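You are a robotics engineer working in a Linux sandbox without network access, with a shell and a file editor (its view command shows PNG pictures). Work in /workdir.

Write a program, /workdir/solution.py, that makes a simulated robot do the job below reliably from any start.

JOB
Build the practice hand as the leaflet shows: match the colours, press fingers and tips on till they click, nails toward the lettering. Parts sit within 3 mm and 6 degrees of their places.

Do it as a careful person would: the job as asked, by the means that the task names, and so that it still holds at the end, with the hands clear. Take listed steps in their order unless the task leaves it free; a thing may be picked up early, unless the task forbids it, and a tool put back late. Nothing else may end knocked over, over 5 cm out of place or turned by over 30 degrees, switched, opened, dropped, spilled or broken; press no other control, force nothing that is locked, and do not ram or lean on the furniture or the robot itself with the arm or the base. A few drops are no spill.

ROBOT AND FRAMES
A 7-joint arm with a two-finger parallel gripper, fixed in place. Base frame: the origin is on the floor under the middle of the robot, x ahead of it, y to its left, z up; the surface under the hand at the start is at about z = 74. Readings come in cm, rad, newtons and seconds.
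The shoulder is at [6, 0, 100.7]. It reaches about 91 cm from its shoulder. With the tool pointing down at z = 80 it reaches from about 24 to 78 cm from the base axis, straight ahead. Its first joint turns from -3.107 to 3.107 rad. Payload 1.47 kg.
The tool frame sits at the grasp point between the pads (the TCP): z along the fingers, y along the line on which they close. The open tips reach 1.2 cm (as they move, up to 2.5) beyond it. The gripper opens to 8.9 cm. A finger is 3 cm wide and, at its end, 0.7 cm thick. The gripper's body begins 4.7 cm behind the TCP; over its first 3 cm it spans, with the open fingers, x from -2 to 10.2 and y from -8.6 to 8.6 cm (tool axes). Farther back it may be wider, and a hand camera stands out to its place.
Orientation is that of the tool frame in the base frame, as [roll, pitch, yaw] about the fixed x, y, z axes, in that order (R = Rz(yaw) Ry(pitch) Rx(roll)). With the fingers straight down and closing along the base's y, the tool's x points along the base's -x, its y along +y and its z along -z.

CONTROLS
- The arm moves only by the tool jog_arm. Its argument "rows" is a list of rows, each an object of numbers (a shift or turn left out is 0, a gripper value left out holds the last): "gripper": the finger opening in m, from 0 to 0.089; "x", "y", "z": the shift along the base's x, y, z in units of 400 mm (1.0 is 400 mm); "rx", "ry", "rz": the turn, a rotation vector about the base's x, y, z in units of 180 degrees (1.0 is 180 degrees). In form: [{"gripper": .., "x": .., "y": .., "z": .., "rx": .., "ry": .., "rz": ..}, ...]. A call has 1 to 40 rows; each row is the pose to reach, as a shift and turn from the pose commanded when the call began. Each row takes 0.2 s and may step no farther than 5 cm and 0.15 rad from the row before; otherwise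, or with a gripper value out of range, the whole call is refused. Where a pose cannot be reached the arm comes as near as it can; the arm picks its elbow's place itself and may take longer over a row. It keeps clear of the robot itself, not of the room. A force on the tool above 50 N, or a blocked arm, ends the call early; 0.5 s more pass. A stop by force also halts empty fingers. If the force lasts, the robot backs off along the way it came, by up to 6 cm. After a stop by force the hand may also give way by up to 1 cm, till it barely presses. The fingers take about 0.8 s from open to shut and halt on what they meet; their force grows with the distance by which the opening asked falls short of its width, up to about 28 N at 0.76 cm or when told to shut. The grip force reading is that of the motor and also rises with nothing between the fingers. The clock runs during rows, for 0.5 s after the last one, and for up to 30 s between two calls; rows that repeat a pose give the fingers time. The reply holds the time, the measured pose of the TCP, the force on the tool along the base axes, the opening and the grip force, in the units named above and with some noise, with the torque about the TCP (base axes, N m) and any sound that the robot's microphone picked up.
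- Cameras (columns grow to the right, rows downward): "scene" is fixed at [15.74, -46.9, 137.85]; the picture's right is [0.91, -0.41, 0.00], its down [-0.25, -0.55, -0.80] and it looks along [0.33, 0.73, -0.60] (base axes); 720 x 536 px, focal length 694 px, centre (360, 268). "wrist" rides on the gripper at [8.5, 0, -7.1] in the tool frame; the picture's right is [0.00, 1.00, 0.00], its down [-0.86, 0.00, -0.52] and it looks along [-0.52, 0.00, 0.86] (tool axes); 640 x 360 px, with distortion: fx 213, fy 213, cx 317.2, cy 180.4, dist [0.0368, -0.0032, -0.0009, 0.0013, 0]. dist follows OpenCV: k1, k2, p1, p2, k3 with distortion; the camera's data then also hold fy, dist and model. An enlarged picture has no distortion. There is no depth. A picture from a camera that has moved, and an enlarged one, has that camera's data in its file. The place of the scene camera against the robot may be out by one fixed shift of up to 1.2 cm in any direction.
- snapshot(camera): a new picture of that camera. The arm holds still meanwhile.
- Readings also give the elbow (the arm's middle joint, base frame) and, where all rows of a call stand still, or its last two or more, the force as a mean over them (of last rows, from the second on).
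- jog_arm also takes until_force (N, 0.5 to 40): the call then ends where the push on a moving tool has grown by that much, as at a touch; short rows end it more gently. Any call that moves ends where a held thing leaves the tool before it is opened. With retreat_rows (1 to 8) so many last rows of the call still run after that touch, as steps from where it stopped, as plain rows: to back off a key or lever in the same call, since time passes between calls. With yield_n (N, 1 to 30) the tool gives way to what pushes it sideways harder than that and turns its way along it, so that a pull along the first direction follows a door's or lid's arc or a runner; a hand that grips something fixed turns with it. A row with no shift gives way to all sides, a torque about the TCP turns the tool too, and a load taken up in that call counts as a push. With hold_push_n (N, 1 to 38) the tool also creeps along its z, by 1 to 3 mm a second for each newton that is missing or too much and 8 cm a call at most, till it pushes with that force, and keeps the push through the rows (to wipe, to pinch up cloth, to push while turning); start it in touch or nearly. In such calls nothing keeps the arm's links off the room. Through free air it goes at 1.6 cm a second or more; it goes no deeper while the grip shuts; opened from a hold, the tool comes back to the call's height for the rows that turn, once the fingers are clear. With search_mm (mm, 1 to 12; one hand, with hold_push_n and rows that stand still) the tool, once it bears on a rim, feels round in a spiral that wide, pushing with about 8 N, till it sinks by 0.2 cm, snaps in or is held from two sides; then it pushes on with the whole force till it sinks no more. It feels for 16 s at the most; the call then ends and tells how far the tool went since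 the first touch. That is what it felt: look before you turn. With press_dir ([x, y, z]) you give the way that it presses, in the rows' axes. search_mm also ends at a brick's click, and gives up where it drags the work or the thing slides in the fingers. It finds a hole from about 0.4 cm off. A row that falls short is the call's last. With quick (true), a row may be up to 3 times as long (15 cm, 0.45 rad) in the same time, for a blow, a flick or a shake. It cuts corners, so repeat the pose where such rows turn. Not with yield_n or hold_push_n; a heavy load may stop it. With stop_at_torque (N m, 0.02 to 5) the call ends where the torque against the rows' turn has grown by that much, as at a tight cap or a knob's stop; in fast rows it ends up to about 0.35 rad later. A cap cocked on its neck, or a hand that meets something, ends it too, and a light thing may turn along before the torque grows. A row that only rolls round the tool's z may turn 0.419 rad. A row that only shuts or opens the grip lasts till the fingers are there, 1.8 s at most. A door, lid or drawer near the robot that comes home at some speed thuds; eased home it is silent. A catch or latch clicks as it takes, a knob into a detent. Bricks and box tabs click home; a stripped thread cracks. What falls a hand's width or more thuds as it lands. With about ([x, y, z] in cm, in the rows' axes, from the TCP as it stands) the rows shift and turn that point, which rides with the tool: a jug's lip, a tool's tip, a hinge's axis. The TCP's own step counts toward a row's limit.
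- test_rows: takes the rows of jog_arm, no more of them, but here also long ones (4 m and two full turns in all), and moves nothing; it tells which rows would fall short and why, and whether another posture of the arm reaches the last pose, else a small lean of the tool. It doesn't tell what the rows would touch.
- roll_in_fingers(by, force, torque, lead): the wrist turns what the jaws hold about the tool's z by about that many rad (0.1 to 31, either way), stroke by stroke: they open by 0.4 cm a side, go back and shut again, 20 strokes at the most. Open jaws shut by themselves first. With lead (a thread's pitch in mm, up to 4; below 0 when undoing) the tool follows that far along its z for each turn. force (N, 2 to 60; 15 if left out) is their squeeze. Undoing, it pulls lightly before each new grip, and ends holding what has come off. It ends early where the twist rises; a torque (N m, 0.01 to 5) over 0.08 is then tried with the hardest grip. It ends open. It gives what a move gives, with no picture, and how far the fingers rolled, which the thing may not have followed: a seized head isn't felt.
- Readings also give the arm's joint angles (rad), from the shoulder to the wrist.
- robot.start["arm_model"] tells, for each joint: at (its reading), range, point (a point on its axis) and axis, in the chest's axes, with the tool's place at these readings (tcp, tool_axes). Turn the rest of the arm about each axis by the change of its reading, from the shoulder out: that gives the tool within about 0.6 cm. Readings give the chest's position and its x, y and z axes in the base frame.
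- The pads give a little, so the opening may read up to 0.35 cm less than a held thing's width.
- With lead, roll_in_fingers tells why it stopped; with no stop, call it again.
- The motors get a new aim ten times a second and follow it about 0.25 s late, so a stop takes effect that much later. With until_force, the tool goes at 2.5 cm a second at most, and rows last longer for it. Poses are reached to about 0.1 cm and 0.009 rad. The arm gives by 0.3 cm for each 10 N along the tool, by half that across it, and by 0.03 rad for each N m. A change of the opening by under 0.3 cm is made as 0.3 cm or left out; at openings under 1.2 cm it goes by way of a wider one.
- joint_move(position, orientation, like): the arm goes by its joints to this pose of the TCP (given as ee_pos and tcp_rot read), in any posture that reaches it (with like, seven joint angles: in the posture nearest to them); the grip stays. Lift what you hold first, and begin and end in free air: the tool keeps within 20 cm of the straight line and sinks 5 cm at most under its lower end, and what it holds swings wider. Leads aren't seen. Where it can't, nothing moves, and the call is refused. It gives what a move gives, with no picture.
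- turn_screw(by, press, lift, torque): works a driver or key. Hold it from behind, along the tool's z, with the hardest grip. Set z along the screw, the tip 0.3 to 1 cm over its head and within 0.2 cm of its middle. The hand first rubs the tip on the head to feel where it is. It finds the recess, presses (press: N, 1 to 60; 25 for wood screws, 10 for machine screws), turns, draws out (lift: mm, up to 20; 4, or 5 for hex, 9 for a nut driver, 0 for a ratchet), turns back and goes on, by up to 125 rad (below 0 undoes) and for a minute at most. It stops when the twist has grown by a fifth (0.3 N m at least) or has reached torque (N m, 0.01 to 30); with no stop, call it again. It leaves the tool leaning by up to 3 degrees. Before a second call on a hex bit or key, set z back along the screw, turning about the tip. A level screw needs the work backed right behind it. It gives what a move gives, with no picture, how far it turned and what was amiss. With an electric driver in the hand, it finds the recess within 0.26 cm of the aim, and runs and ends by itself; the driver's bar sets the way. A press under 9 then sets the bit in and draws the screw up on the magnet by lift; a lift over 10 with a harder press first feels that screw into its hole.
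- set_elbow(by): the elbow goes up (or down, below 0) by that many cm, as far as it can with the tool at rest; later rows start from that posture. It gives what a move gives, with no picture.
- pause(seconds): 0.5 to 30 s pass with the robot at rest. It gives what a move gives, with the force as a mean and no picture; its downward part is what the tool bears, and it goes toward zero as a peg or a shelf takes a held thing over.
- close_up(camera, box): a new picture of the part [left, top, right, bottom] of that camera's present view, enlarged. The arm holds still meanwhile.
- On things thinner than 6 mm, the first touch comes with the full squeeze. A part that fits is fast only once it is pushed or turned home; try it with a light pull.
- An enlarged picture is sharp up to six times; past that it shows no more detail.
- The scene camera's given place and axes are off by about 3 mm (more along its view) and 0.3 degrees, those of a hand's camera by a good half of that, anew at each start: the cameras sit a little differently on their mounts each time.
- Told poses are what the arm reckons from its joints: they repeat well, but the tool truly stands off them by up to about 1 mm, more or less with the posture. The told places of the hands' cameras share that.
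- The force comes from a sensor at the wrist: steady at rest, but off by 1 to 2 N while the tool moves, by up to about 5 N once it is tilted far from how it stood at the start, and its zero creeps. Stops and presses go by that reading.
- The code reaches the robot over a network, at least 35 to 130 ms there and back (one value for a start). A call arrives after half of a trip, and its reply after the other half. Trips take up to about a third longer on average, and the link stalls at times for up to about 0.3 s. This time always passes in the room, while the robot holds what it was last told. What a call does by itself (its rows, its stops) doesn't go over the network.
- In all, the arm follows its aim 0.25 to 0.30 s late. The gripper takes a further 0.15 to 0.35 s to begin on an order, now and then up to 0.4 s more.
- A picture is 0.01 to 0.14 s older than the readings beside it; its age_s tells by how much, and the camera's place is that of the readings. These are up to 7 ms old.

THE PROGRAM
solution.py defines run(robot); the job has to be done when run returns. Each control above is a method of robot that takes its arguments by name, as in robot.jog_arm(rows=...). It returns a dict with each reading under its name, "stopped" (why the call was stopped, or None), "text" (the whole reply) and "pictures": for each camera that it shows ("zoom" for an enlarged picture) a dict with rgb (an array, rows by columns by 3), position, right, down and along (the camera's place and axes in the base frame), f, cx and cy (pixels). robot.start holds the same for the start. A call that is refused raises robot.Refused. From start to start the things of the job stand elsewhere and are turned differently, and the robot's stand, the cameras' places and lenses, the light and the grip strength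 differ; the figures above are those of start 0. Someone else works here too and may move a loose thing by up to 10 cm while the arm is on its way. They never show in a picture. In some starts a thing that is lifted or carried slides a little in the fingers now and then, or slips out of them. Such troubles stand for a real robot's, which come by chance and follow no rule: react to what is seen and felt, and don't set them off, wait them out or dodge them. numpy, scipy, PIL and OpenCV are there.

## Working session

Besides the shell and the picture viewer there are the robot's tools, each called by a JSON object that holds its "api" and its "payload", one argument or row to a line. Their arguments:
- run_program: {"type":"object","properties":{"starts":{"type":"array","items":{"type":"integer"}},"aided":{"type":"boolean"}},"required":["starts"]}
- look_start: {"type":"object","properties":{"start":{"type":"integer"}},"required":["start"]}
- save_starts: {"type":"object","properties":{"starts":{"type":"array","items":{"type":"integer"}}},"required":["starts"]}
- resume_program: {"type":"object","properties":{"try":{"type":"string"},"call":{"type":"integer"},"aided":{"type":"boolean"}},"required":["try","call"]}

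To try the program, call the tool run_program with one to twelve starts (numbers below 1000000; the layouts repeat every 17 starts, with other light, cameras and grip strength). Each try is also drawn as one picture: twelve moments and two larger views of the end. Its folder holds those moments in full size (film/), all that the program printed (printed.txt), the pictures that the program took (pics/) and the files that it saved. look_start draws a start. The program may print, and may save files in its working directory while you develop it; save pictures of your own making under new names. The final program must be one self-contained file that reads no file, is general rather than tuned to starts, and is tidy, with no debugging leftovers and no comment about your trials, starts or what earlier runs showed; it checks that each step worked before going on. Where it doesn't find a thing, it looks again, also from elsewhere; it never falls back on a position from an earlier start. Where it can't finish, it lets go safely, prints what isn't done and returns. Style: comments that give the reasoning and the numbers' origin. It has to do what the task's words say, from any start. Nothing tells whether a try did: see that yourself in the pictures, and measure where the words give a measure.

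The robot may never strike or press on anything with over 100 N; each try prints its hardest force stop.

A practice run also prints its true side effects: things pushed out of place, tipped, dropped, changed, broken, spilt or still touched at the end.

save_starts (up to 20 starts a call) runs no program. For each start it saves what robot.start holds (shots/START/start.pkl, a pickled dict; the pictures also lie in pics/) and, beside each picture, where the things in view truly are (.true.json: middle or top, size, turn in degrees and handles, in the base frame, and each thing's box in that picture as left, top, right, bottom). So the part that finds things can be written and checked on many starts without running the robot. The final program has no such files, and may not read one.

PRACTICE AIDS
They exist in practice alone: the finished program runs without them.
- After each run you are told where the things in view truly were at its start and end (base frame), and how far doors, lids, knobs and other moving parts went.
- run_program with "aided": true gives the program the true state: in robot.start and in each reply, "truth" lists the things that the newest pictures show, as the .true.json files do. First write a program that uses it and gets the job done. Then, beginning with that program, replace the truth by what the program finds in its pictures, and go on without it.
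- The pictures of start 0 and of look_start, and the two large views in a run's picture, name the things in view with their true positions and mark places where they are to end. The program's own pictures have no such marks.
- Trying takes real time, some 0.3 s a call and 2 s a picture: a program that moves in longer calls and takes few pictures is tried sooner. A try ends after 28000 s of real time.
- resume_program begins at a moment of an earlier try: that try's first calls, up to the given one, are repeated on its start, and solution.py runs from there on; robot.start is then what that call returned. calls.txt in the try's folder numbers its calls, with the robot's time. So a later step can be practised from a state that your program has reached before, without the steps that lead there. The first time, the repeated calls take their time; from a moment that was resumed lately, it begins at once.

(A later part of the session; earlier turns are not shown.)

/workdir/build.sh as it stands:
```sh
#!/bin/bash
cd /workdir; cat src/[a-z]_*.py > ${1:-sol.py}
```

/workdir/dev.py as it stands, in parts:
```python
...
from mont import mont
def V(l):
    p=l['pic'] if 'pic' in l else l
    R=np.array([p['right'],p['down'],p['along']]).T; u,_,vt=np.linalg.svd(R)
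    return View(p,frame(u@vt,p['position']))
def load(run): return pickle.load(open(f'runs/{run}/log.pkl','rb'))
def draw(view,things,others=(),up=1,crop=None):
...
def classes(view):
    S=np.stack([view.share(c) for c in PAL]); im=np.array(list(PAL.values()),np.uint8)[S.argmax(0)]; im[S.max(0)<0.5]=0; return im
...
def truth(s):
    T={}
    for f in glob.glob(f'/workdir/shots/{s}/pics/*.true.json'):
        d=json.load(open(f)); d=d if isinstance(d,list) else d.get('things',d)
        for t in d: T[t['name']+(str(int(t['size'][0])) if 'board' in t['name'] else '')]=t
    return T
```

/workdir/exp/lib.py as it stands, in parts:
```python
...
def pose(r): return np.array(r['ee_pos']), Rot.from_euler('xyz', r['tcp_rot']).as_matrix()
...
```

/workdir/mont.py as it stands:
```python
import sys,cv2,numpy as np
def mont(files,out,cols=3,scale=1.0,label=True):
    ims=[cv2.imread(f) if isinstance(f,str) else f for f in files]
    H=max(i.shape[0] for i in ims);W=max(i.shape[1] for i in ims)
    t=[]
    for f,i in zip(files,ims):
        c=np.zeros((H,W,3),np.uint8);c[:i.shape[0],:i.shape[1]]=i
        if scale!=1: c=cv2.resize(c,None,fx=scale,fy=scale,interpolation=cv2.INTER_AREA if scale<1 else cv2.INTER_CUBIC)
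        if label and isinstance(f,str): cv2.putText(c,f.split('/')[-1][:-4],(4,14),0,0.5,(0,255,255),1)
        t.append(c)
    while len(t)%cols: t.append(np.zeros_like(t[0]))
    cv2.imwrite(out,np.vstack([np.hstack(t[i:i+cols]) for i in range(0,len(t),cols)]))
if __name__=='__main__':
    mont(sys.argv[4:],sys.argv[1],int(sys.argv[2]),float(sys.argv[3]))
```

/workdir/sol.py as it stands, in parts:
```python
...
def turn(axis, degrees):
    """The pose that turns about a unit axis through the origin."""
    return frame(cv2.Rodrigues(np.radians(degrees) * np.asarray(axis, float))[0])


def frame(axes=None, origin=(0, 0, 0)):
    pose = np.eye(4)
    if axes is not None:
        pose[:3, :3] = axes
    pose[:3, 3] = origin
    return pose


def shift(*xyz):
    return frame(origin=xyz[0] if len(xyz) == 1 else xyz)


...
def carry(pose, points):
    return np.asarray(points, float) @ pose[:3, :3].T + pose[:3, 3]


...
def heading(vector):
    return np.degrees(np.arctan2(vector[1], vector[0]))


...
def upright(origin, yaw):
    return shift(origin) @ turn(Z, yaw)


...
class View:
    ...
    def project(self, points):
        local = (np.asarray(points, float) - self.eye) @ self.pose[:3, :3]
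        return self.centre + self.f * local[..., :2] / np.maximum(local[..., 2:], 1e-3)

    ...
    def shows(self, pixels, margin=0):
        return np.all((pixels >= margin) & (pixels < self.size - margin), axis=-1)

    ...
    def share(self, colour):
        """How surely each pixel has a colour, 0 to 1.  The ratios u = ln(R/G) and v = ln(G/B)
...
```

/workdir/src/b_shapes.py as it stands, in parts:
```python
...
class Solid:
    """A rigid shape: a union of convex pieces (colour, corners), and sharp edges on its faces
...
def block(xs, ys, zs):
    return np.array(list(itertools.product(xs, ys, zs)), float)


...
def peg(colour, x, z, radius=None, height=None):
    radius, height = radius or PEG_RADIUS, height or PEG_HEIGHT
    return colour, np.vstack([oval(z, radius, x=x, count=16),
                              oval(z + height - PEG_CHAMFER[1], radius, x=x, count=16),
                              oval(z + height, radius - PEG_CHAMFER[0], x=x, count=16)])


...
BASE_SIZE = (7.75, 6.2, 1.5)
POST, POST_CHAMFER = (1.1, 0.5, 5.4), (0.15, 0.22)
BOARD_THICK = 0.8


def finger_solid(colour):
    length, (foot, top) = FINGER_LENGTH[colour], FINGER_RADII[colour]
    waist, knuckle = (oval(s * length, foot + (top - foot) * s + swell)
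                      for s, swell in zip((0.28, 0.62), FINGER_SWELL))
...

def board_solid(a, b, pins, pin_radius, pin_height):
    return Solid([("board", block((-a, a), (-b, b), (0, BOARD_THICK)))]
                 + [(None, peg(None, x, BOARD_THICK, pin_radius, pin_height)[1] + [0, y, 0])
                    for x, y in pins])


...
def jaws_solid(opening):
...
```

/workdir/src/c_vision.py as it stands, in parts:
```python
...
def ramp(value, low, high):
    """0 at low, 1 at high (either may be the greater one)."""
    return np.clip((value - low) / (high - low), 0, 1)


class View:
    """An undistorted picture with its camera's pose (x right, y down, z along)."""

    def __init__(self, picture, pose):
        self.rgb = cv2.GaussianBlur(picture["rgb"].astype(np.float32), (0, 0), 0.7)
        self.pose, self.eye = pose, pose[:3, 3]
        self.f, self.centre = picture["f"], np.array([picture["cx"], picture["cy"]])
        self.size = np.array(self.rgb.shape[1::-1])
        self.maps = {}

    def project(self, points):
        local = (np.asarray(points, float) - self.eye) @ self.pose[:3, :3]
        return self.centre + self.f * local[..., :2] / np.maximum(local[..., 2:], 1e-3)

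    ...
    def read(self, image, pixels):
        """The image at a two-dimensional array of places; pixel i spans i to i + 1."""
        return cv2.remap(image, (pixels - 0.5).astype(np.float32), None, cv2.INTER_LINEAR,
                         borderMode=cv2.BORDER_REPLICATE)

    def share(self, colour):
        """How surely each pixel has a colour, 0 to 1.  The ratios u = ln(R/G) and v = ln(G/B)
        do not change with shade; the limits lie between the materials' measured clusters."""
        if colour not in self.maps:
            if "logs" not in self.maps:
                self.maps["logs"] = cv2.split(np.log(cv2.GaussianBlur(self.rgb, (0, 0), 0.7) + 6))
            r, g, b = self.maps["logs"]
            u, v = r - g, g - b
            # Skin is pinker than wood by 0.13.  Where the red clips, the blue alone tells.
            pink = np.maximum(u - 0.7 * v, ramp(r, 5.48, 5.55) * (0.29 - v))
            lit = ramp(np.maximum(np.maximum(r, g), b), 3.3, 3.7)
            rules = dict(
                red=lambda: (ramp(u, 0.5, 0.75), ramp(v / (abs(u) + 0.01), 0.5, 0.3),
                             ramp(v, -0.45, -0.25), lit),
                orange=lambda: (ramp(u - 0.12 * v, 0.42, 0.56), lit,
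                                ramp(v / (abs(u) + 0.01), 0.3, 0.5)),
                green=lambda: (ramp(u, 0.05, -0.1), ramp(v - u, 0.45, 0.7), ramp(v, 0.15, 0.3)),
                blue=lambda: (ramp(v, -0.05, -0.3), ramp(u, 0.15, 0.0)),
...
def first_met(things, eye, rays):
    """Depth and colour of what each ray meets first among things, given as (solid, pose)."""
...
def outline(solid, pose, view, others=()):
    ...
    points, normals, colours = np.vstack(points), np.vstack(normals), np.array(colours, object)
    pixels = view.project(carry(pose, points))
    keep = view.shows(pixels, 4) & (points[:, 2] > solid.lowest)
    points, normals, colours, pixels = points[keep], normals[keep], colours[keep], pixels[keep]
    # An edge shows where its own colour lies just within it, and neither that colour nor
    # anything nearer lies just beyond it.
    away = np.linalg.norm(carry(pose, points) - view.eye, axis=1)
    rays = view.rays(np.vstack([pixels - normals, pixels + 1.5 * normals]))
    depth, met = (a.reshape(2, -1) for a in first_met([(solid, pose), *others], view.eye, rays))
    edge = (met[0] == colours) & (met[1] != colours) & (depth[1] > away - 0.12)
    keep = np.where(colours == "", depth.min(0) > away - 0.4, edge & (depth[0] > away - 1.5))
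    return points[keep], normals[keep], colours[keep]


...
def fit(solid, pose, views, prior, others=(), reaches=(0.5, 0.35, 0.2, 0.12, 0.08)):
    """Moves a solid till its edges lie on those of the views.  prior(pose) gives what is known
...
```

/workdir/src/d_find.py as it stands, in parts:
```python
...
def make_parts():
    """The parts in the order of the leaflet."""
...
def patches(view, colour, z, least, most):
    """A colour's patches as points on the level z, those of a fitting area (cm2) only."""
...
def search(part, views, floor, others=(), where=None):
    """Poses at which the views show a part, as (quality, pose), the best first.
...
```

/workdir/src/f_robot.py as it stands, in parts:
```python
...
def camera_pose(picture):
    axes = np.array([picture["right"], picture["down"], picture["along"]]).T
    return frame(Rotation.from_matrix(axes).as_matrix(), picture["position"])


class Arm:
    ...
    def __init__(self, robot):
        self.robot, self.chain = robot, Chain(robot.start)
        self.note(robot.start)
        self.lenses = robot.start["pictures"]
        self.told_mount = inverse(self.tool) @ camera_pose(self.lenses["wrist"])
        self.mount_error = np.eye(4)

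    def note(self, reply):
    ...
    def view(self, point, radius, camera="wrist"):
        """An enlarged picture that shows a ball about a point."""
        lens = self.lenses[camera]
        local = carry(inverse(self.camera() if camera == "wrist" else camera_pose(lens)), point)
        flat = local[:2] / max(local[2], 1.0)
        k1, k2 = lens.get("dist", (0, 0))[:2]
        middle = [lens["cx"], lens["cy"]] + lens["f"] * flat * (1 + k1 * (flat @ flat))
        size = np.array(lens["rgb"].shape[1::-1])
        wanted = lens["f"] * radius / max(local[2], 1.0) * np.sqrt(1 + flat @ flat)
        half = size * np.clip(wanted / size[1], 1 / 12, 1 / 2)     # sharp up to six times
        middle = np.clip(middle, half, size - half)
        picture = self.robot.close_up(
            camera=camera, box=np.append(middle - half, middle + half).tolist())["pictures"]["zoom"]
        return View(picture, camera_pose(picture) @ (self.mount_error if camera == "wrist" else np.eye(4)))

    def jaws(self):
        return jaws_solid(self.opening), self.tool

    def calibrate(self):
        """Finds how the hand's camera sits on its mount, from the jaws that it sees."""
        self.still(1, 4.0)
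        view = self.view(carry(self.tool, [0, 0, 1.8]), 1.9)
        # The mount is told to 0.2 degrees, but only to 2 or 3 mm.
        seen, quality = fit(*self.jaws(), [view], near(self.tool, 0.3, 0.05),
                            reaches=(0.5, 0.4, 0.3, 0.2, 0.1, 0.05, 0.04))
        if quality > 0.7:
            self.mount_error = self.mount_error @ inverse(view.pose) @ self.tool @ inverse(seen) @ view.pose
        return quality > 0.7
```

```bash
cd /workdir; cat > t10.py <<'E'
from dev import *
import os
rows=[]
for s in sorted(int(x) for x in os.listdir('shots') if x.isdigit()):
    st=pickle.load(open(f'shots/{s}/start.pkl','rb')); p=st['pictures']['wrist']; v=V(p); T=truth(s)
    v.share('board'); r,g,b=v.maps['logs']; u,w=r-g,g-b
    H,ue,we=np.histogram2d(u[g>4.3],w[g>4.3],bins=(60,50),range=((0,0.6),(0.2,0.7))); H=cv2.GaussianBlur(H,(0,0),1.5); i,j=np.unravel_index(H.argmax(),H.shape); wu,ww=ue[i]+.005,we[j]+.005
    m=(np.hypot(u-wu+0.38,w-ww+0.22)<0.11)&(g>4.2); m=cv2.erode(m.astype(np.uint8),np.ones((3,3)))>0
    sk=[]
    for n,t in T.items():
        if 'finger' in n or 'thumb' in n:
            x=(v.project(t['centre'])-v.centre)/v.f; x=v.centre+v.f*x*(1+0.0368*(x@x)-0.0032*(x@x)**2)
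            if v.shows(x) and x[1]<190: sk.append(p['rgb'][int(x[1]),int(x[0])])
    sk=np.median(sk,0) if sk else np.zeros(3); l=np.log(sk+6)
    rows.append((np.median(u[m]),s,wu,ww,np.median(w[m]),np.exp(np.median(g[m]))-6,sk,l[0]-l[1],l[1]-l[2],p['rgb'].reshape(-1,3).max(0),T['hand base']['centre'],st['arm_model']['point'][0],st['chest position'],p['f']))
for r in sorted(rows,key=lambda r:r[5]): print('%2d'%r[1],'wood %.2f %.2f board %.2f %.2f g %3.0f'%(r[2],r[3],r[0],r[4],r[5]),'skin',r[6].astype(int),'%.2f %.2f'%(r[7]-r[0],r[8]-r[4]),'max',r[9],r[1]%17,r[10],r[12],r[13])
E
python3 t10.py
```

```text
32 wood 0.23 0.33 board -0.14 0.12 g 109 skin [176 130 105] 0.43 0.09 max [214 200 201] 15 [21.9, 52.8, 76.7] [-0.01, 0.0, 100.69] 213.0
 9 wood 0.23 0.35 board -0.15 0.15 g 110 skin [192 144 112] 0.43 0.09 max [255 255 255] 9 [10.4, 55.2, 76.7] [0.0, 0.0, 100.69] 213.0
12 wood 0.20 0.35 board -0.19 0.13 g 111 skin [0 0 0] 0.19 -0.13 max [228 221 217] 12 [13.8, 55.1, 76.7] [-0.0, 0.02, 100.69] 213.0
25 wood 0.18 0.32 board -0.19 0.10 g 111 skin [0 0 0] 0.19 -0.10 max [247 238 238] 8 [20.3, 59.5, 76.7] [-0.02, 0.01, 100.72] 213.0
61 wood 0.20 0.32 board -0.18 0.10 g 116 skin [157 120  99] 0.44 0.09 max [223 195 172] 10 [49.0, 26.0, 76.7] [0.0, -0.0, 100.7] 213.0
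29 wood 0.27 0.36 board -0.12 0.16 g 117 skin [186 135 104] 0.43 0.09 max [220 204 195] 12 [13.8, 55.1, 76.7] [-0.02, -0.01, 100.71] 213.0
16 wood 0.21 0.34 board -0.17 0.13 g 118 skin [0 0 0] 0.17 -0.13 max [255 245 220] 16 [18.1, 61.5, 76.7] [0.0, -0.01, 100.7] 213.0
31 wood 0.24 0.33 board -0.17 0.11 g 119 skin [171 130 105] 0.43 0.10 max [227 220 223] 14 [22.0, 55.9, 76.7] [-0.02, 0.0, 100.72] 213.0
22 wood 0.21 0.33 board -0.18 0.13 g 120 skin [160 122  97] 0.44 0.08 max [213 206 196] 5 [30.1, 60.8, 76.7] [0.03, -0.0, 100.7] 213.0
 6 wood 0.21 0.35 board -0.16 0.15 g 121 skin [180 137 111] 0.43 0.05 max [212 203 186] 6 [22.0, 59.6, 76.7] [0.01, 0.02, 100.71] 213.0
 8 wood 0.23 0.38 board -0.15 0.16 g 122 skin [148 105  80] 0.48 0.10 max [203 199 198] 8 [20.3, 59.5, 76.7] [0.01, -0.01, 100.69] 213.0
15 wood 0.27 0.34 board -0.13 0.13 g 124 skin [0 0 0] 0.13 -0.13 max [255 255 249] 15 [21.9, 52.8, 76.7] [0.01, -0.0, 100.71] 213.0
42 wood 0.26 0.32 board -0.13 0.12 g 125 skin [134  91  73] 0.50 0.08 max [210 200 198] 8 [20.3, 59.5, 76.7] [-0.0, -0.01, 100.7] 213.0
26 wood 0.21 0.35 board -0.15 0.12 g 127 skin [186 144 115] 0.40 0.09 max [237 231 220] 9 [10.4, 55.2, 76.7] [0.0, -0.0, 100.7] 213.0
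85 wood 0.20 0.29 board -0.18 0.09 g 128 skin [177 137 113] 0.43 0.09 max [230 221 215] 0 [44.6, 25.9, 76.7] [-0.01, -0.01, 100.69] 213.0
18 wood 0.20 0.30 board -0.19 0.10 g 130 skin [0 0 0] 0.19 -0.10 max [255 255 255] 1 [8.2, 61.0, 76.7] [-0.0, 0.01, 100.7] 213.0
95 wood 0.23 0.39 board -0.15 0.14 g 130 skin [192 145 121] 0.42 0.03 max [242 222 219] 10 [49.0, 26.0, 76.7] [0.0, 0.01, 100.72] 213.0
24 wood 0.17 0.30 board -0.20 0.10 g 130 skin [191 151 124] 0.43 0.09 max [255 255 255] 7 [18.9, 54.6, 76.7] [0.01, 0.01, 100.71] 213.0
38 wood 0.21 0.33 board -0.17 0.12 g 130 skin [0 0 0] 0.17 -0.12 max [255 241 238] 4 [19.5, 57.7, 76.7] [0.01, 0.01, 100.69] 213.0
 3 wood 0.27 0.33 board -0.14 0.11 g 131 skin [182 133 107] 0.44 0.10 max [255 241 226] 3 [26.3, 53.0, 76.7] [-0.0, 0.0, 100.7] 213.0
 2 wood 0.23 0.35 board -0.15 0.12 g 132 skin [199 150 121] 0.42 0.09 max [241 232 231] 2 [49.7, 19.6, 76.7] [0.01, -0.01, 100.68] 213.0
87 wood 0.18 0.33 board -0.20 0.14 g 133 skin [185 144 115] 0.44 0.08 max [228 221 207] 2 [49.7, 19.6, 76.7] [0.0, 0.01, 100.7] 213.0
13 wood 0.20 0.33 board -0.19 0.14 g 133 skin [204 159 129] 0.44 0.06 max [243 241 237] 13 [23.3, 57.8, 76.7] [-0.02, 0.01, 100.7] 213.0
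20 wood 0.24 0.32 board -0.13 0.11 g 134 skin [190 142 116] 0.41 0.09 max [244 231 224] 3 [26.3, 53.0, 76.7] [0.01, 0.0, 100.68] 213.0
28 wood 0.11 0.32 board -0.27 0.08 g 135 skin [181 153 130] 0.43 0.08 max [199 198 193] 11 [48.7, 22.3, 76.7] [-0.01, -0.01, 100.7] 213.0
 0 wood 0.21 0.36 board -0.16 0.13 g 136 skin [204 156 129] 0.42 0.05 max [255 255 255] 0 [44.6, 25.9, 76.7] [-0.02, 0.0, 100.7] 213.0
 1 wood 0.36 0.41 board -0.02 0.21 g 136 skin [196 128  96] 0.42 0.07 max [255 255 235] 1 [8.2, 61.0, 76.7] [0.0, -0.02, 100.71] 213.0
21 wood 0.18 0.32 board -0.19 0.10 g 137 skin [196 153 128] 0.42 0.07 max [237 237 238] 4 [19.5, 57.7, 76.7] [-0.01, -0.01, 100.72] 213.0
78 wood 0.17 0.32 board -0.21 0.11 g 138 skin [213 158 131] 0.50 0.08 max [255 242 217] 10 [49.0, 26.0, 76.7] [-0.0, 0.01, 100.7] 213.0
23 wood 0.27 0.36 board -0.13 0.15 g 139 skin [0 0 0] 0.13 -0.15 max [255 240 219] 6 [22.0, 59.6, 76.7] [-0.01, 0.01, 100.7] 213.0
70 wood 0.18 0.29 board -0.18 0.08 g 140 skin [203 159 136] 0.42 0.07 max [240 230 223] 2 [49.6, 19.7, 76.7] [0.01, 0.0, 100.71] 213.0
62 wood 0.18 0.29 board -0.18 0.07 g 143 skin [193 152 134] 0.41 0.05 max [242 201 203] 11 [48.7, 22.3, 76.7] [-0.01, -0.0, 100.7] 213.0
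33 wood 0.21 0.33 board -0.17 0.12 g 143 skin [186 142 113] 0.43 0.09 max [234 233 230] 16 [18.1, 61.5, 76.7] [0.01, 0.0, 100.72] 213.0
27 wood 0.18 0.33 board -0.20 0.11 g 144 skin [200 160 135] 0.42 0.05 max [255 255 255] 10 [49.0, 26.0, 76.7] [0.01, -0.01, 100.71] 213.0
40 wood 0.21 0.36 board -0.16 0.15 g 145 skin [208 161 126] 0.41 0.09 max [243 242 255] 6 [22.0, 59.6, 76.7] [-0.01, -0.0, 100.71] 213.0
35 wood 0.18 0.27 board -0.18 0.07 g 146 skin [168 131 111] 0.42 0.08 max [235 232 228] 1 [8.2, 61.0, 76.7] [0.01, -0.01, 100.7] 213.0
10 wood 0.21 0.35 board -0.17 0.13 g 146 skin [194 149 121] 0.43 0.07 max [255 255 255] 10 [49.0, 26.0, 76.7] [0.01, -0.01, 100.68] 213.0
39 wood 0.24 0.36 board -0.16 0.15 g 149 skin [185 135 101] 0.46 0.12 max [228 197 182] 5 [30.1, 60.8, 76.7] [-0.01, -0.01, 100.69] 213.0
34 wood 0.18 0.35 board -0.18 0.12 g 150 skin [235 184 149] 0.42 0.08 max [255 249 241] 0 [44.6, 25.9, 76.7] [-0.0, -0.02, 100.71] 213.0
19 wood 0.12 0.32 board -0.24 0.10 g 152 skin [207 174 143] 0.41 0.09 max [248 255 248] 2 [49.6, 19.7, 76.7] [-0.0, -0.01, 100.7] 213.0
 5 wood 0.27 0.41 board -0.12 0.20 g 153 skin [194 142 103] 0.42 0.11 max [234 219 205] 5 [30.1, 60.8, 76.7] [-0.0, -0.0, 100.7] 213.0
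53 wood 0.20 0.36 board -0.17 0.15 g 153 skin [206 158 123] 0.43 0.09 max [255 255 255] 2 [49.6, 19.7, 76.7] [-0.0, 0.01, 100.69] 213.0
45 wood 0.21 0.33 board -0.17 0.10 g 154 skin [203 160 140] 0.40 0.02 max [255 250 233] 11 [48.7, 22.3, 76.7] [0.0, -0.01, 100.71] 213.0
44 wood 0.18 0.29 board -0.21 0.09 g 154 skin [178 125 101] 0.55 0.11 max [250 249 238] 10 [49.0, 26.0, 76.7] [0.01, -0.01, 100.71] 213.0
30 wood 0.23 0.33 board -0.16 0.11 g 154 skin [195 147 118] 0.43 0.10 max [233 220 207] 13 [23.3, 57.8, 76.7] [0.02, -0.0, 100.69] 213.0
51 wood 0.17 0.34 board -0.20 0.11 g 154 skin [208 168 136] 0.41 0.09 max [240 233 226] 0 [44.6, 25.9, 76.7] [-0.0, 0.01, 100.69] 213.0
14 wood 0.21 0.39 board -0.16 0.17 g 155 skin [222 170 131] 0.42 0.08 max [255 255 255] 14 [22.0, 55.9, 76.7] [-0.02, -0.0, 100.71] 213.0
41 wood 0.18 0.33 board -0.19 0.13 g 156 skin [234 184 149] 0.42 0.07 max [255 255 241] 7 [18.9, 54.6, 76.7] [0.01, -0.0, 100.69] 213.0
36 wood 0.21 0.33 board -0.15 0.12 g 157 skin [225 173 142] 0.41 0.07 max [255 255 254] 2 [49.6, 19.7, 76.7] [0.0, -0.0, 100.69] 213.0
 7 wood 0.24 0.34 board -0.12 0.13 g 158 skin [236 175 150] 0.41 0.02 max [255 255 255] 7 [18.9, 54.6, 76.7] [-0.0, -0.01, 100.68] 213.0
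96 wood 0.20 0.38 board -0.18 0.14 g 159 skin [219 171 137] 0.42 0.07 max [255 238 217] 11 [48.7, 22.3, 76.7] [-0.0, 0.01, 100.7] 213.0
68 wood 0.24 0.40 board -0.15 0.17 g 159 skin [212 158 118] 0.43 0.11 max [255 255 238] 0 [44.6, 25.9, 76.7] [-0.0, 0.01, 100.71] 213.0
 4 wood 0.21 0.33 board -0.14 0.11 g 162 skin [240 184 151] 0.40 0.08 max [255 255 255] 4 [19.5, 57.7, 76.7] [-0.02, -0.01, 100.7] 213.0
37 wood 0.24 0.40 board -0.13 0.18 g 167 skin [225 170 128] 0.40 0.09 max [255 254 244] 3 [26.3, 53.0, 76.7] [-0.01, 0.01, 100.71] 213.0
79 wood 0.14 0.28 board -0.22 0.07 g 168 skin [214 177 155] 0.41 0.06 max [249 254 253] 11 [48.7, 22.3, 76.7] [0.01, 0.01, 100.68] 213.0
11 wood 0.18 0.32 board -0.21 0.09 g 171 skin [226 181 151] 0.43 0.08 max [255 255 255] 11 [48.7, 22.3, 76.7] [0.01, -0.0, 100.71] 213.0
17 wood 0.17 0.35 board -0.19 0.13 g 171 skin [240 195 154] 0.39 0.09 max [255 255 255] 0 [44.6, 25.9, 76.7] [0.01, -0.01, 100.71] 213.0
```

```bash
cd /workdir; python3 - <<'E'
s=open('src/c_vision.py').read()
s=s.replace('''    """An undistorted picture with its camera's pose (x right, y down, z along)."""

    def __init__(self, picture, pose):
        self.rgb = cv2.GaussianBlur(picture["rgb"].astype(np.float32), (0, 0), 0.7)
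''','''    """An undistorted picture with its camera's pose (x right, y down, z along).  The gains undo
    the camera's colour cast; hand lists what rode with the camera, as (solid, pose)."""

    def __init__(self, picture, pose, gains=(1, 1, 1), hand=()):
        raw = cv2.GaussianBlur(picture["rgb"].astype(np.float32), (0, 0), 0.7)
        self.rgb, self.clipped = raw * np.float32(gains), ramp(raw[..., 0], 232, 250)
        self.hand = list(hand)
''')
s=s.replace('''    def share(self, colour):
        """How surely each pixel has a colour, 0 to 1.  The ratios u = ln(R/G) and v = ln(G/B)
        do not change with shade; the limits lie between the materials' measured clusters."""
        if colour not in self.maps:
            if "logs" not in self.maps:
                self.maps["logs"] = cv2.split(np.log(cv2.GaussianBlur(self.rgb, (0, 0), 0.7) + 6))
            r, g, b = self.maps["logs"]
''','''    def logs(self):
        if "logs" not in self.maps:
            self.maps["logs"] = cv2.split(np.log(cv2.GaussianBlur(self.rgb, (0, 0), 0.7) + 6))
        return self.maps["logs"]

    def balance(self):
        """Gains that give the green boards their usual colour, or None if none shows.  They are
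        known by how their colour ratios differ from the commonest ones, the wood's."""
        r, g, b = self.logs()
        u, v, lit = r - g, g - b, g > 4.2
        counts, us, vs = np.histogram2d(u[lit], v[lit], (60, 50), ((0, 0.6), (0.2, 0.7)))
        i, j = np.unravel_index(cv2.GaussianBlur(counts, (0, 0), 1.5).argmax(), counts.shape)
        board = (np.hypot(u - us[i] + 0.38, v - vs[j] + 0.22) < 0.11) & lit
        board = cv2.erode(board.astype(np.uint8), np.ones((3, 3))) > 0
        if board.sum() > 1500:
            return np.array([114, 135, 118]) / np.median(self.rgb[board], axis=0)

    def share(self, colour):
        """How surely each pixel has a colour, 0 to 1.  The ratios u = ln(R/G) and v = ln(G/B)
        do not change with shade; the limits lie between the materials' measured clusters."""
        if colour not in self.maps:
            r, g, b = self.logs()
''')
s=s.replace("ramp(r, 5.48, 5.55) * (0.29 - v))","self.clipped * (0.34 - v))")
s=s.replace("first_met([(solid, pose), *others], view.eye, rays))","first_met([(solid, pose), *others, *view.hand], view.eye, rays))")
open('src/c_vision.py','w').write(s)

s=open('src/b_shapes.py').read()
s=s.replace('''def board_solid(a, b, pins, pin_radius, pin_height):
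    return Solid([("board", block((-a, a), (-b, b), (0, BOARD_THICK)))]
                 + [(None, peg(None, x, BOARD_THICK, pin_radius, pin_height)[1] + [0, y, 0])
                    for x, y in pins])
''','''def board_solid(half_sizes):
    a, b = half_sizes
    return Solid([("board", block((-a, a), (-b, b), (0, BOARD_THICK)))])


def pins_solid(places, radius, height):
    return Solid([(None, peg(None, x, BOARD_THICK, radius, height)[1] + [0, y, 0]) for x, y in places])


def leaflet_solid():
    """A tent card with its origin in the middle of its front edge."""
    return Solid([("white", [(x, y, z) for x in (-21, 21) for y, z in ((0, 0), (13.4, 26.5), (19.3, 0))])])
''')
s=s.replace("BOARD_THICK = 0.8\n",'''BOARD_THICK = 0.8
# The two boards: half sizes, and their pins' places, radius and height.
BOARDS = (((9.5, 12.5), [(x, y) for x in (-6, 0, 6) for y in (7.8, -2.7)]
           + [(x, y) for x in (-3, 3) for y in (2.8, -7.2)], 0.35, 0.8),
          ((9.0, 10.0), [(1.0, 4.5)], 0.5, 1.6))
''')
open('src/b_shapes.py','w').write(s)

s=open('src/f_robot.py').read()
s=s.replace('''        return View(picture, camera_pose(picture) @ (self.mount_error if camera == "wrist" else np.eye(4)))
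''','''        if camera != "wrist":
            return View(picture, camera_pose(picture))
        return View(picture, camera_pose(picture) @ self.mount_error, self.gains, [self.jaws()])
''')
s=s.replace("self.mount_error = np.eye(4)\n","self.mount_error, self.gains = np.eye(4), np.ones(3)\n")
s=s.replace("        # The mount is told to","        jaws = view.hand.pop()\n        # The mount is told to").replace("fit(*self.jaws(), [view]","fit(*jaws, [view]")
open('src/f_robot.py','w').write(s)
s=open('dev.py').read()
s=s.replace("def V(l):","def V(l,gains=(1,1,1)):").replace("p['position']))","p['position']),gains)")
open('dev.py','w').write(s)
E
cat >> src/d_find.py <<'E'


# ---------------------------------------------------------------- recognising the rest

def roughness(pose, points, views, colour=None):
    """The fine contrast at some points of a thing, relative to its brightness there; nan where
    no view shows them all (in the colour, if one is given)."""
    seen = []
    for view in views:
        pixels = view.project(carry(pose, points))[None]
        scale = view.scale(carry(pose, points[0]))
        if scale > 8 and view.shows(pixels, 2).all() and (
                colour is None or view.read(view.share(colour), pixels).mean() > 0.85):
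            grey = view.rgb[..., 1]
            fine, coarse = (view.read(cv2.blur(grey, (int(1 + cm * scale),) * 2), pixels)
                            for cm in (0.1, 1.0))
            seen.append(np.std(fine - coarse) / (coarse.mean() + 20))
    return np.mean(seen) if seen else np.nan


def lettering(base, views):
    """How much more print the base shows on its -y side than on the other; 0 if not seen."""
    strip = block(np.arange(-2.7, 2.7, 0.1), np.arange(-4.8, -3.2, 0.1), (BASE_SIZE[2],))
    near_side, far_side = (roughness(base @ turn(Z, yaw), strip, views) for yaw in (0, 180))
    return np.nan_to_num(near_side - far_side)


def flat(guess, height_known):
    """A prior for a thing that stands flat at about the guess's height."""
    return lambda pose: np.append(pose[:2, 2] / 0.002, (pose[2, 3] - guess[2, 3]) / height_known)


def find_boards(views, level):
    """The poses of the two boards, up to half a turn; None for one that is not seen."""
    found = []
    for half_sizes, *_ in BOARDS:
        solid, fits = board_solid(half_sizes), [(0.5, None)]
        for view in views:
            for points in patches(view, "board", level + BOARD_THICK, 120, 600):
                middle, _, yaw = cv2.minAreaRect(points[:, :2].astype(np.float32))
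                for guess in (upright([*middle, level], yaw + more) for more in (0, 90)):
                    fits.append(fit(solid, guess, [view], flat(guess, 0.05),
                                    reaches=(2, 1.5, 1, 0.6, 0.4))[::-1])
        found.append(max(fits, key=lambda t: t[0])[1])
    return found


def face_pins(board, pose, views):
    """The board's pose or the half-turned one, whichever has its pins where some show."""
    _, places, _, height = board
    spot = block(np.linspace(-0.6, 0.6, 9), np.linspace(-0.6, 0.6, 9), (BOARD_THICK + height / 2,))

    def evidence(pose):      # a plain board is rough by about 0.005, one with a pin by over 0.03
        return np.nansum([min(roughness(pose @ shift(x, y, 0), spot, views, "board"), 0.04) - 0.02
                          for x, y in places])
    return max(pose, pose @ turn(Z, 180), key=evidence)


def find_leaflet(views, base):
    """The leaflet's pose, from its white face with wood before it and beside it; or None."""
    solid = leaflet_solid()
    inside = [(x, 0.45 * up, 0.89 * up) for x in np.linspace(-19.5, 19.5, 9) for up in (1.5, 3)]
    before = [(x, -1.5, 0) for x in np.linspace(-19.5, 19.5, 9)]
    beside = [(x, 0.45 * up, 0.89 * up) for x in (-23, 23) for up in (1, 3, 5)]
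    places = base[:3, 3] + block(np.arange(-46, 47, 1.5), np.arange(-46, 47, 1.5), (0,))
    best = (0.0, None)
    for yaw in range(0, 360, 4):
        axes = turn(Z, yaw)[:3, :3]
        away = (places - base[:3, 3]) @ axes
        ahead = places[(away[:, 1] > 7) & (away[:, 1] < 35) & (np.abs(away[:, 0]) < 25)]
        score = 1.0
        for colour, probes in (("white", inside), ("wood", before), ("wood", beside)):
            pixels = [view.project(ahead[:, None] + probes @ axes.T) for view in views]
            seen = sum(view.shows(p) for view, p in zip(views, pixels))
            shown = sum(view.read(view.share(colour), p) * view.shows(p) for view, p in zip(views, pixels))
            score = score * np.mean((shown + 0.1) / (seen + 0.2), axis=1)
        best = max(best, (score.max(), upright(ahead[score.argmax()], yaw)), key=lambda t: t[0])
    if best[0] > 0.4:
        return fit(solid, best[1], views, flat(best[1], 0.05), reaches=(1.5, 1, 0.6))[0]
E
./build.sh; cat > t11.py <<'E'
from dev import *
out=[]; parts=make_parts()
for s in (2,4,8,15):
    L=load(f'007_start{s}'); T={t['name']:t for t in L[10]['truth']}; g=V(L[4]).balance(); print(s,g)
    vs=[V(l,g) for l in L[:10]]
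    for v,l in zip(vs,L): v.hand=[(jaws_solid(8.88),frame(l['R'],l['p']))]
    wide=[vs[4],vs[7]]; tiles=[v for v in vs if v not in wide]
    t0=time.time(); B=find_boards(wide,74); th=[]
    for b,P in zip(BOARDS,B):
        if P is None: print('no board'); continue
        P,q=fit(board_solid(b[0]),P,tiles,flat(P,0.2)); P=face_pins(b,P,tiles); print(' board',round(q,2),np.round(P[:3,3],2),round(heading(P[:3,0]),1)); th.append((board_solid(b[0]),P))
        spot = block(np.linspace(-0.6, 0.6, 9), np.linspace(-0.6, 0.6, 9), (BOARD_THICK + b[3] / 2,))
        for yaw in (0,180): print('   ',np.round([roughness(P@turn(Z,yaw)@shift(x,y,0),spot,tiles,'board') for x,y in b[1]],3))
    print(' %.1fs'%(time.time()-t0),[(k,t['centre'],t['yaw']) for k,t in truth(s).items() if 'board' in k]); t0=time.time()
    r=search(parts[0],[vs[3],vs[4]],74); P=r[0][1]; print(' base',r[0][0],np.round(P[:3,3],2),heading(P[:3,0]),T['hand base']['yaw'],lettering(P,tiles))
    Lf=find_leaflet(wide,P); t=T['practice hand leaflet']; print(' leaflet %.1fs'%(time.time()-t0),np.round(carry(Lf,[0,9.65,0]),1),heading(Lf[:3,0]),t['centre'],t['yaw'])
    th.append((leaflet_solid(),Lf)); out+=[draw(vs[4],th),classes(vs[4])]
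mont(out,'view/a.png',4,0.7)
E
python3 t11.py
```

```text
2 [0.8788921  0.89219835 0.87233795]
 board 0.93 [48.01 -2.02 74.  ] -89.9
    [0.087 0.081 0.084 0.079 0.09  0.085 0.083   nan   nan 0.077]
    [0.003   nan 0.015 0.025   nan 0.03  0.003 0.004   nan 0.003]
 board 0.79 [47.67 42.38 73.91] -90.7
    [nan]
    [0.004]
 0.4s [('parts board18', [47.7, 42.4, 75.2], -91.0), ('parts board19', [48.0, -2.0, 74.8], -90.0)]
 base 0.8999251620533882 [49.65 19.58 74.04] 144.68905965407953 -35.0 -0.13260813
 leaflet 0.5s [75.8 21.6 74. ] -89.25471921060931 [75.5, 21.6, 87.3] -89.0
4 [0.74390351 0.76210927 0.74698982]
 board 0.83 [35.94 39.17 73.53] -42.4
    [0.09  0.077 0.09  0.118 0.09  0.085 0.083 0.081 0.109 0.1  ]
    [0.002 0.053   nan 0.003 0.003 0.003 0.006 0.003 0.008 0.003]
 board 0.43 [37.22 41.19 73.77] -42.4
    [0.055]
    [nan]
 0.4s [('parts board19', [35.7, 39.1, 74.8], -42.0)]
 base 0.9532860788969535 [19.68 57.88 73.62] 118.46839958474517 -62.0 -0.37882805
 leaflet 0.4s [41.5 72.6 73.6] -53.01264704812874 [41.0, 72.3, 87.3] -53.0
8 [1.1462844  1.15240439 1.18582208]
 board 0.7 [35.58 39.6  74.14] -45.1
    [0.092 0.078 0.094 0.079 0.094 0.091   nan 0.073   nan 0.08 ]
    [0.009 0.05  0.008   nan 0.01    nan 0.013 0.008 0.007 0.009]
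 board 0.61 [ 3.9  71.42 73.77] -45.3
    [nan]
    [0.008]
 0.3s [('parts board19', [35.4, 39.6, 74.8], -45.0)]
 base 0.9953337875338012 [20.42 59.62 74.07] 130.22007755580194 -50.0 -0.32794932
 leaflet 0.4s [35.2 78.8 74. ] -53.645654395849334 [34.8, 78.5, 87.3] -54.0
15 [0.88152061 0.91454902 0.91472457]
 board 0.79 [42.6  39.66 73.81] -44.9
    [0.093 0.084 0.092 0.085 0.085 0.09  0.08  0.083 0.084 0.084]
    [0.008 0.008 0.014 0.007 0.009 0.007   nan 0.008 0.008   nan]
 board 0.67 [11.13 71.26 73.8 ] -44.8
    [0.177]
    [0.009]
 0.3s [('parts board18', [11.0, 71.1, 75.2], -45.0)]
 base 0.8917160851323861 [22.2  52.84 73.79] 101.6864426636183 -79.0 -0.37716454
 leaflet 0.4s [45.8 75.4 73.8] -43.16949599141036 [45.5, 75.0, 87.3] -43.0
```

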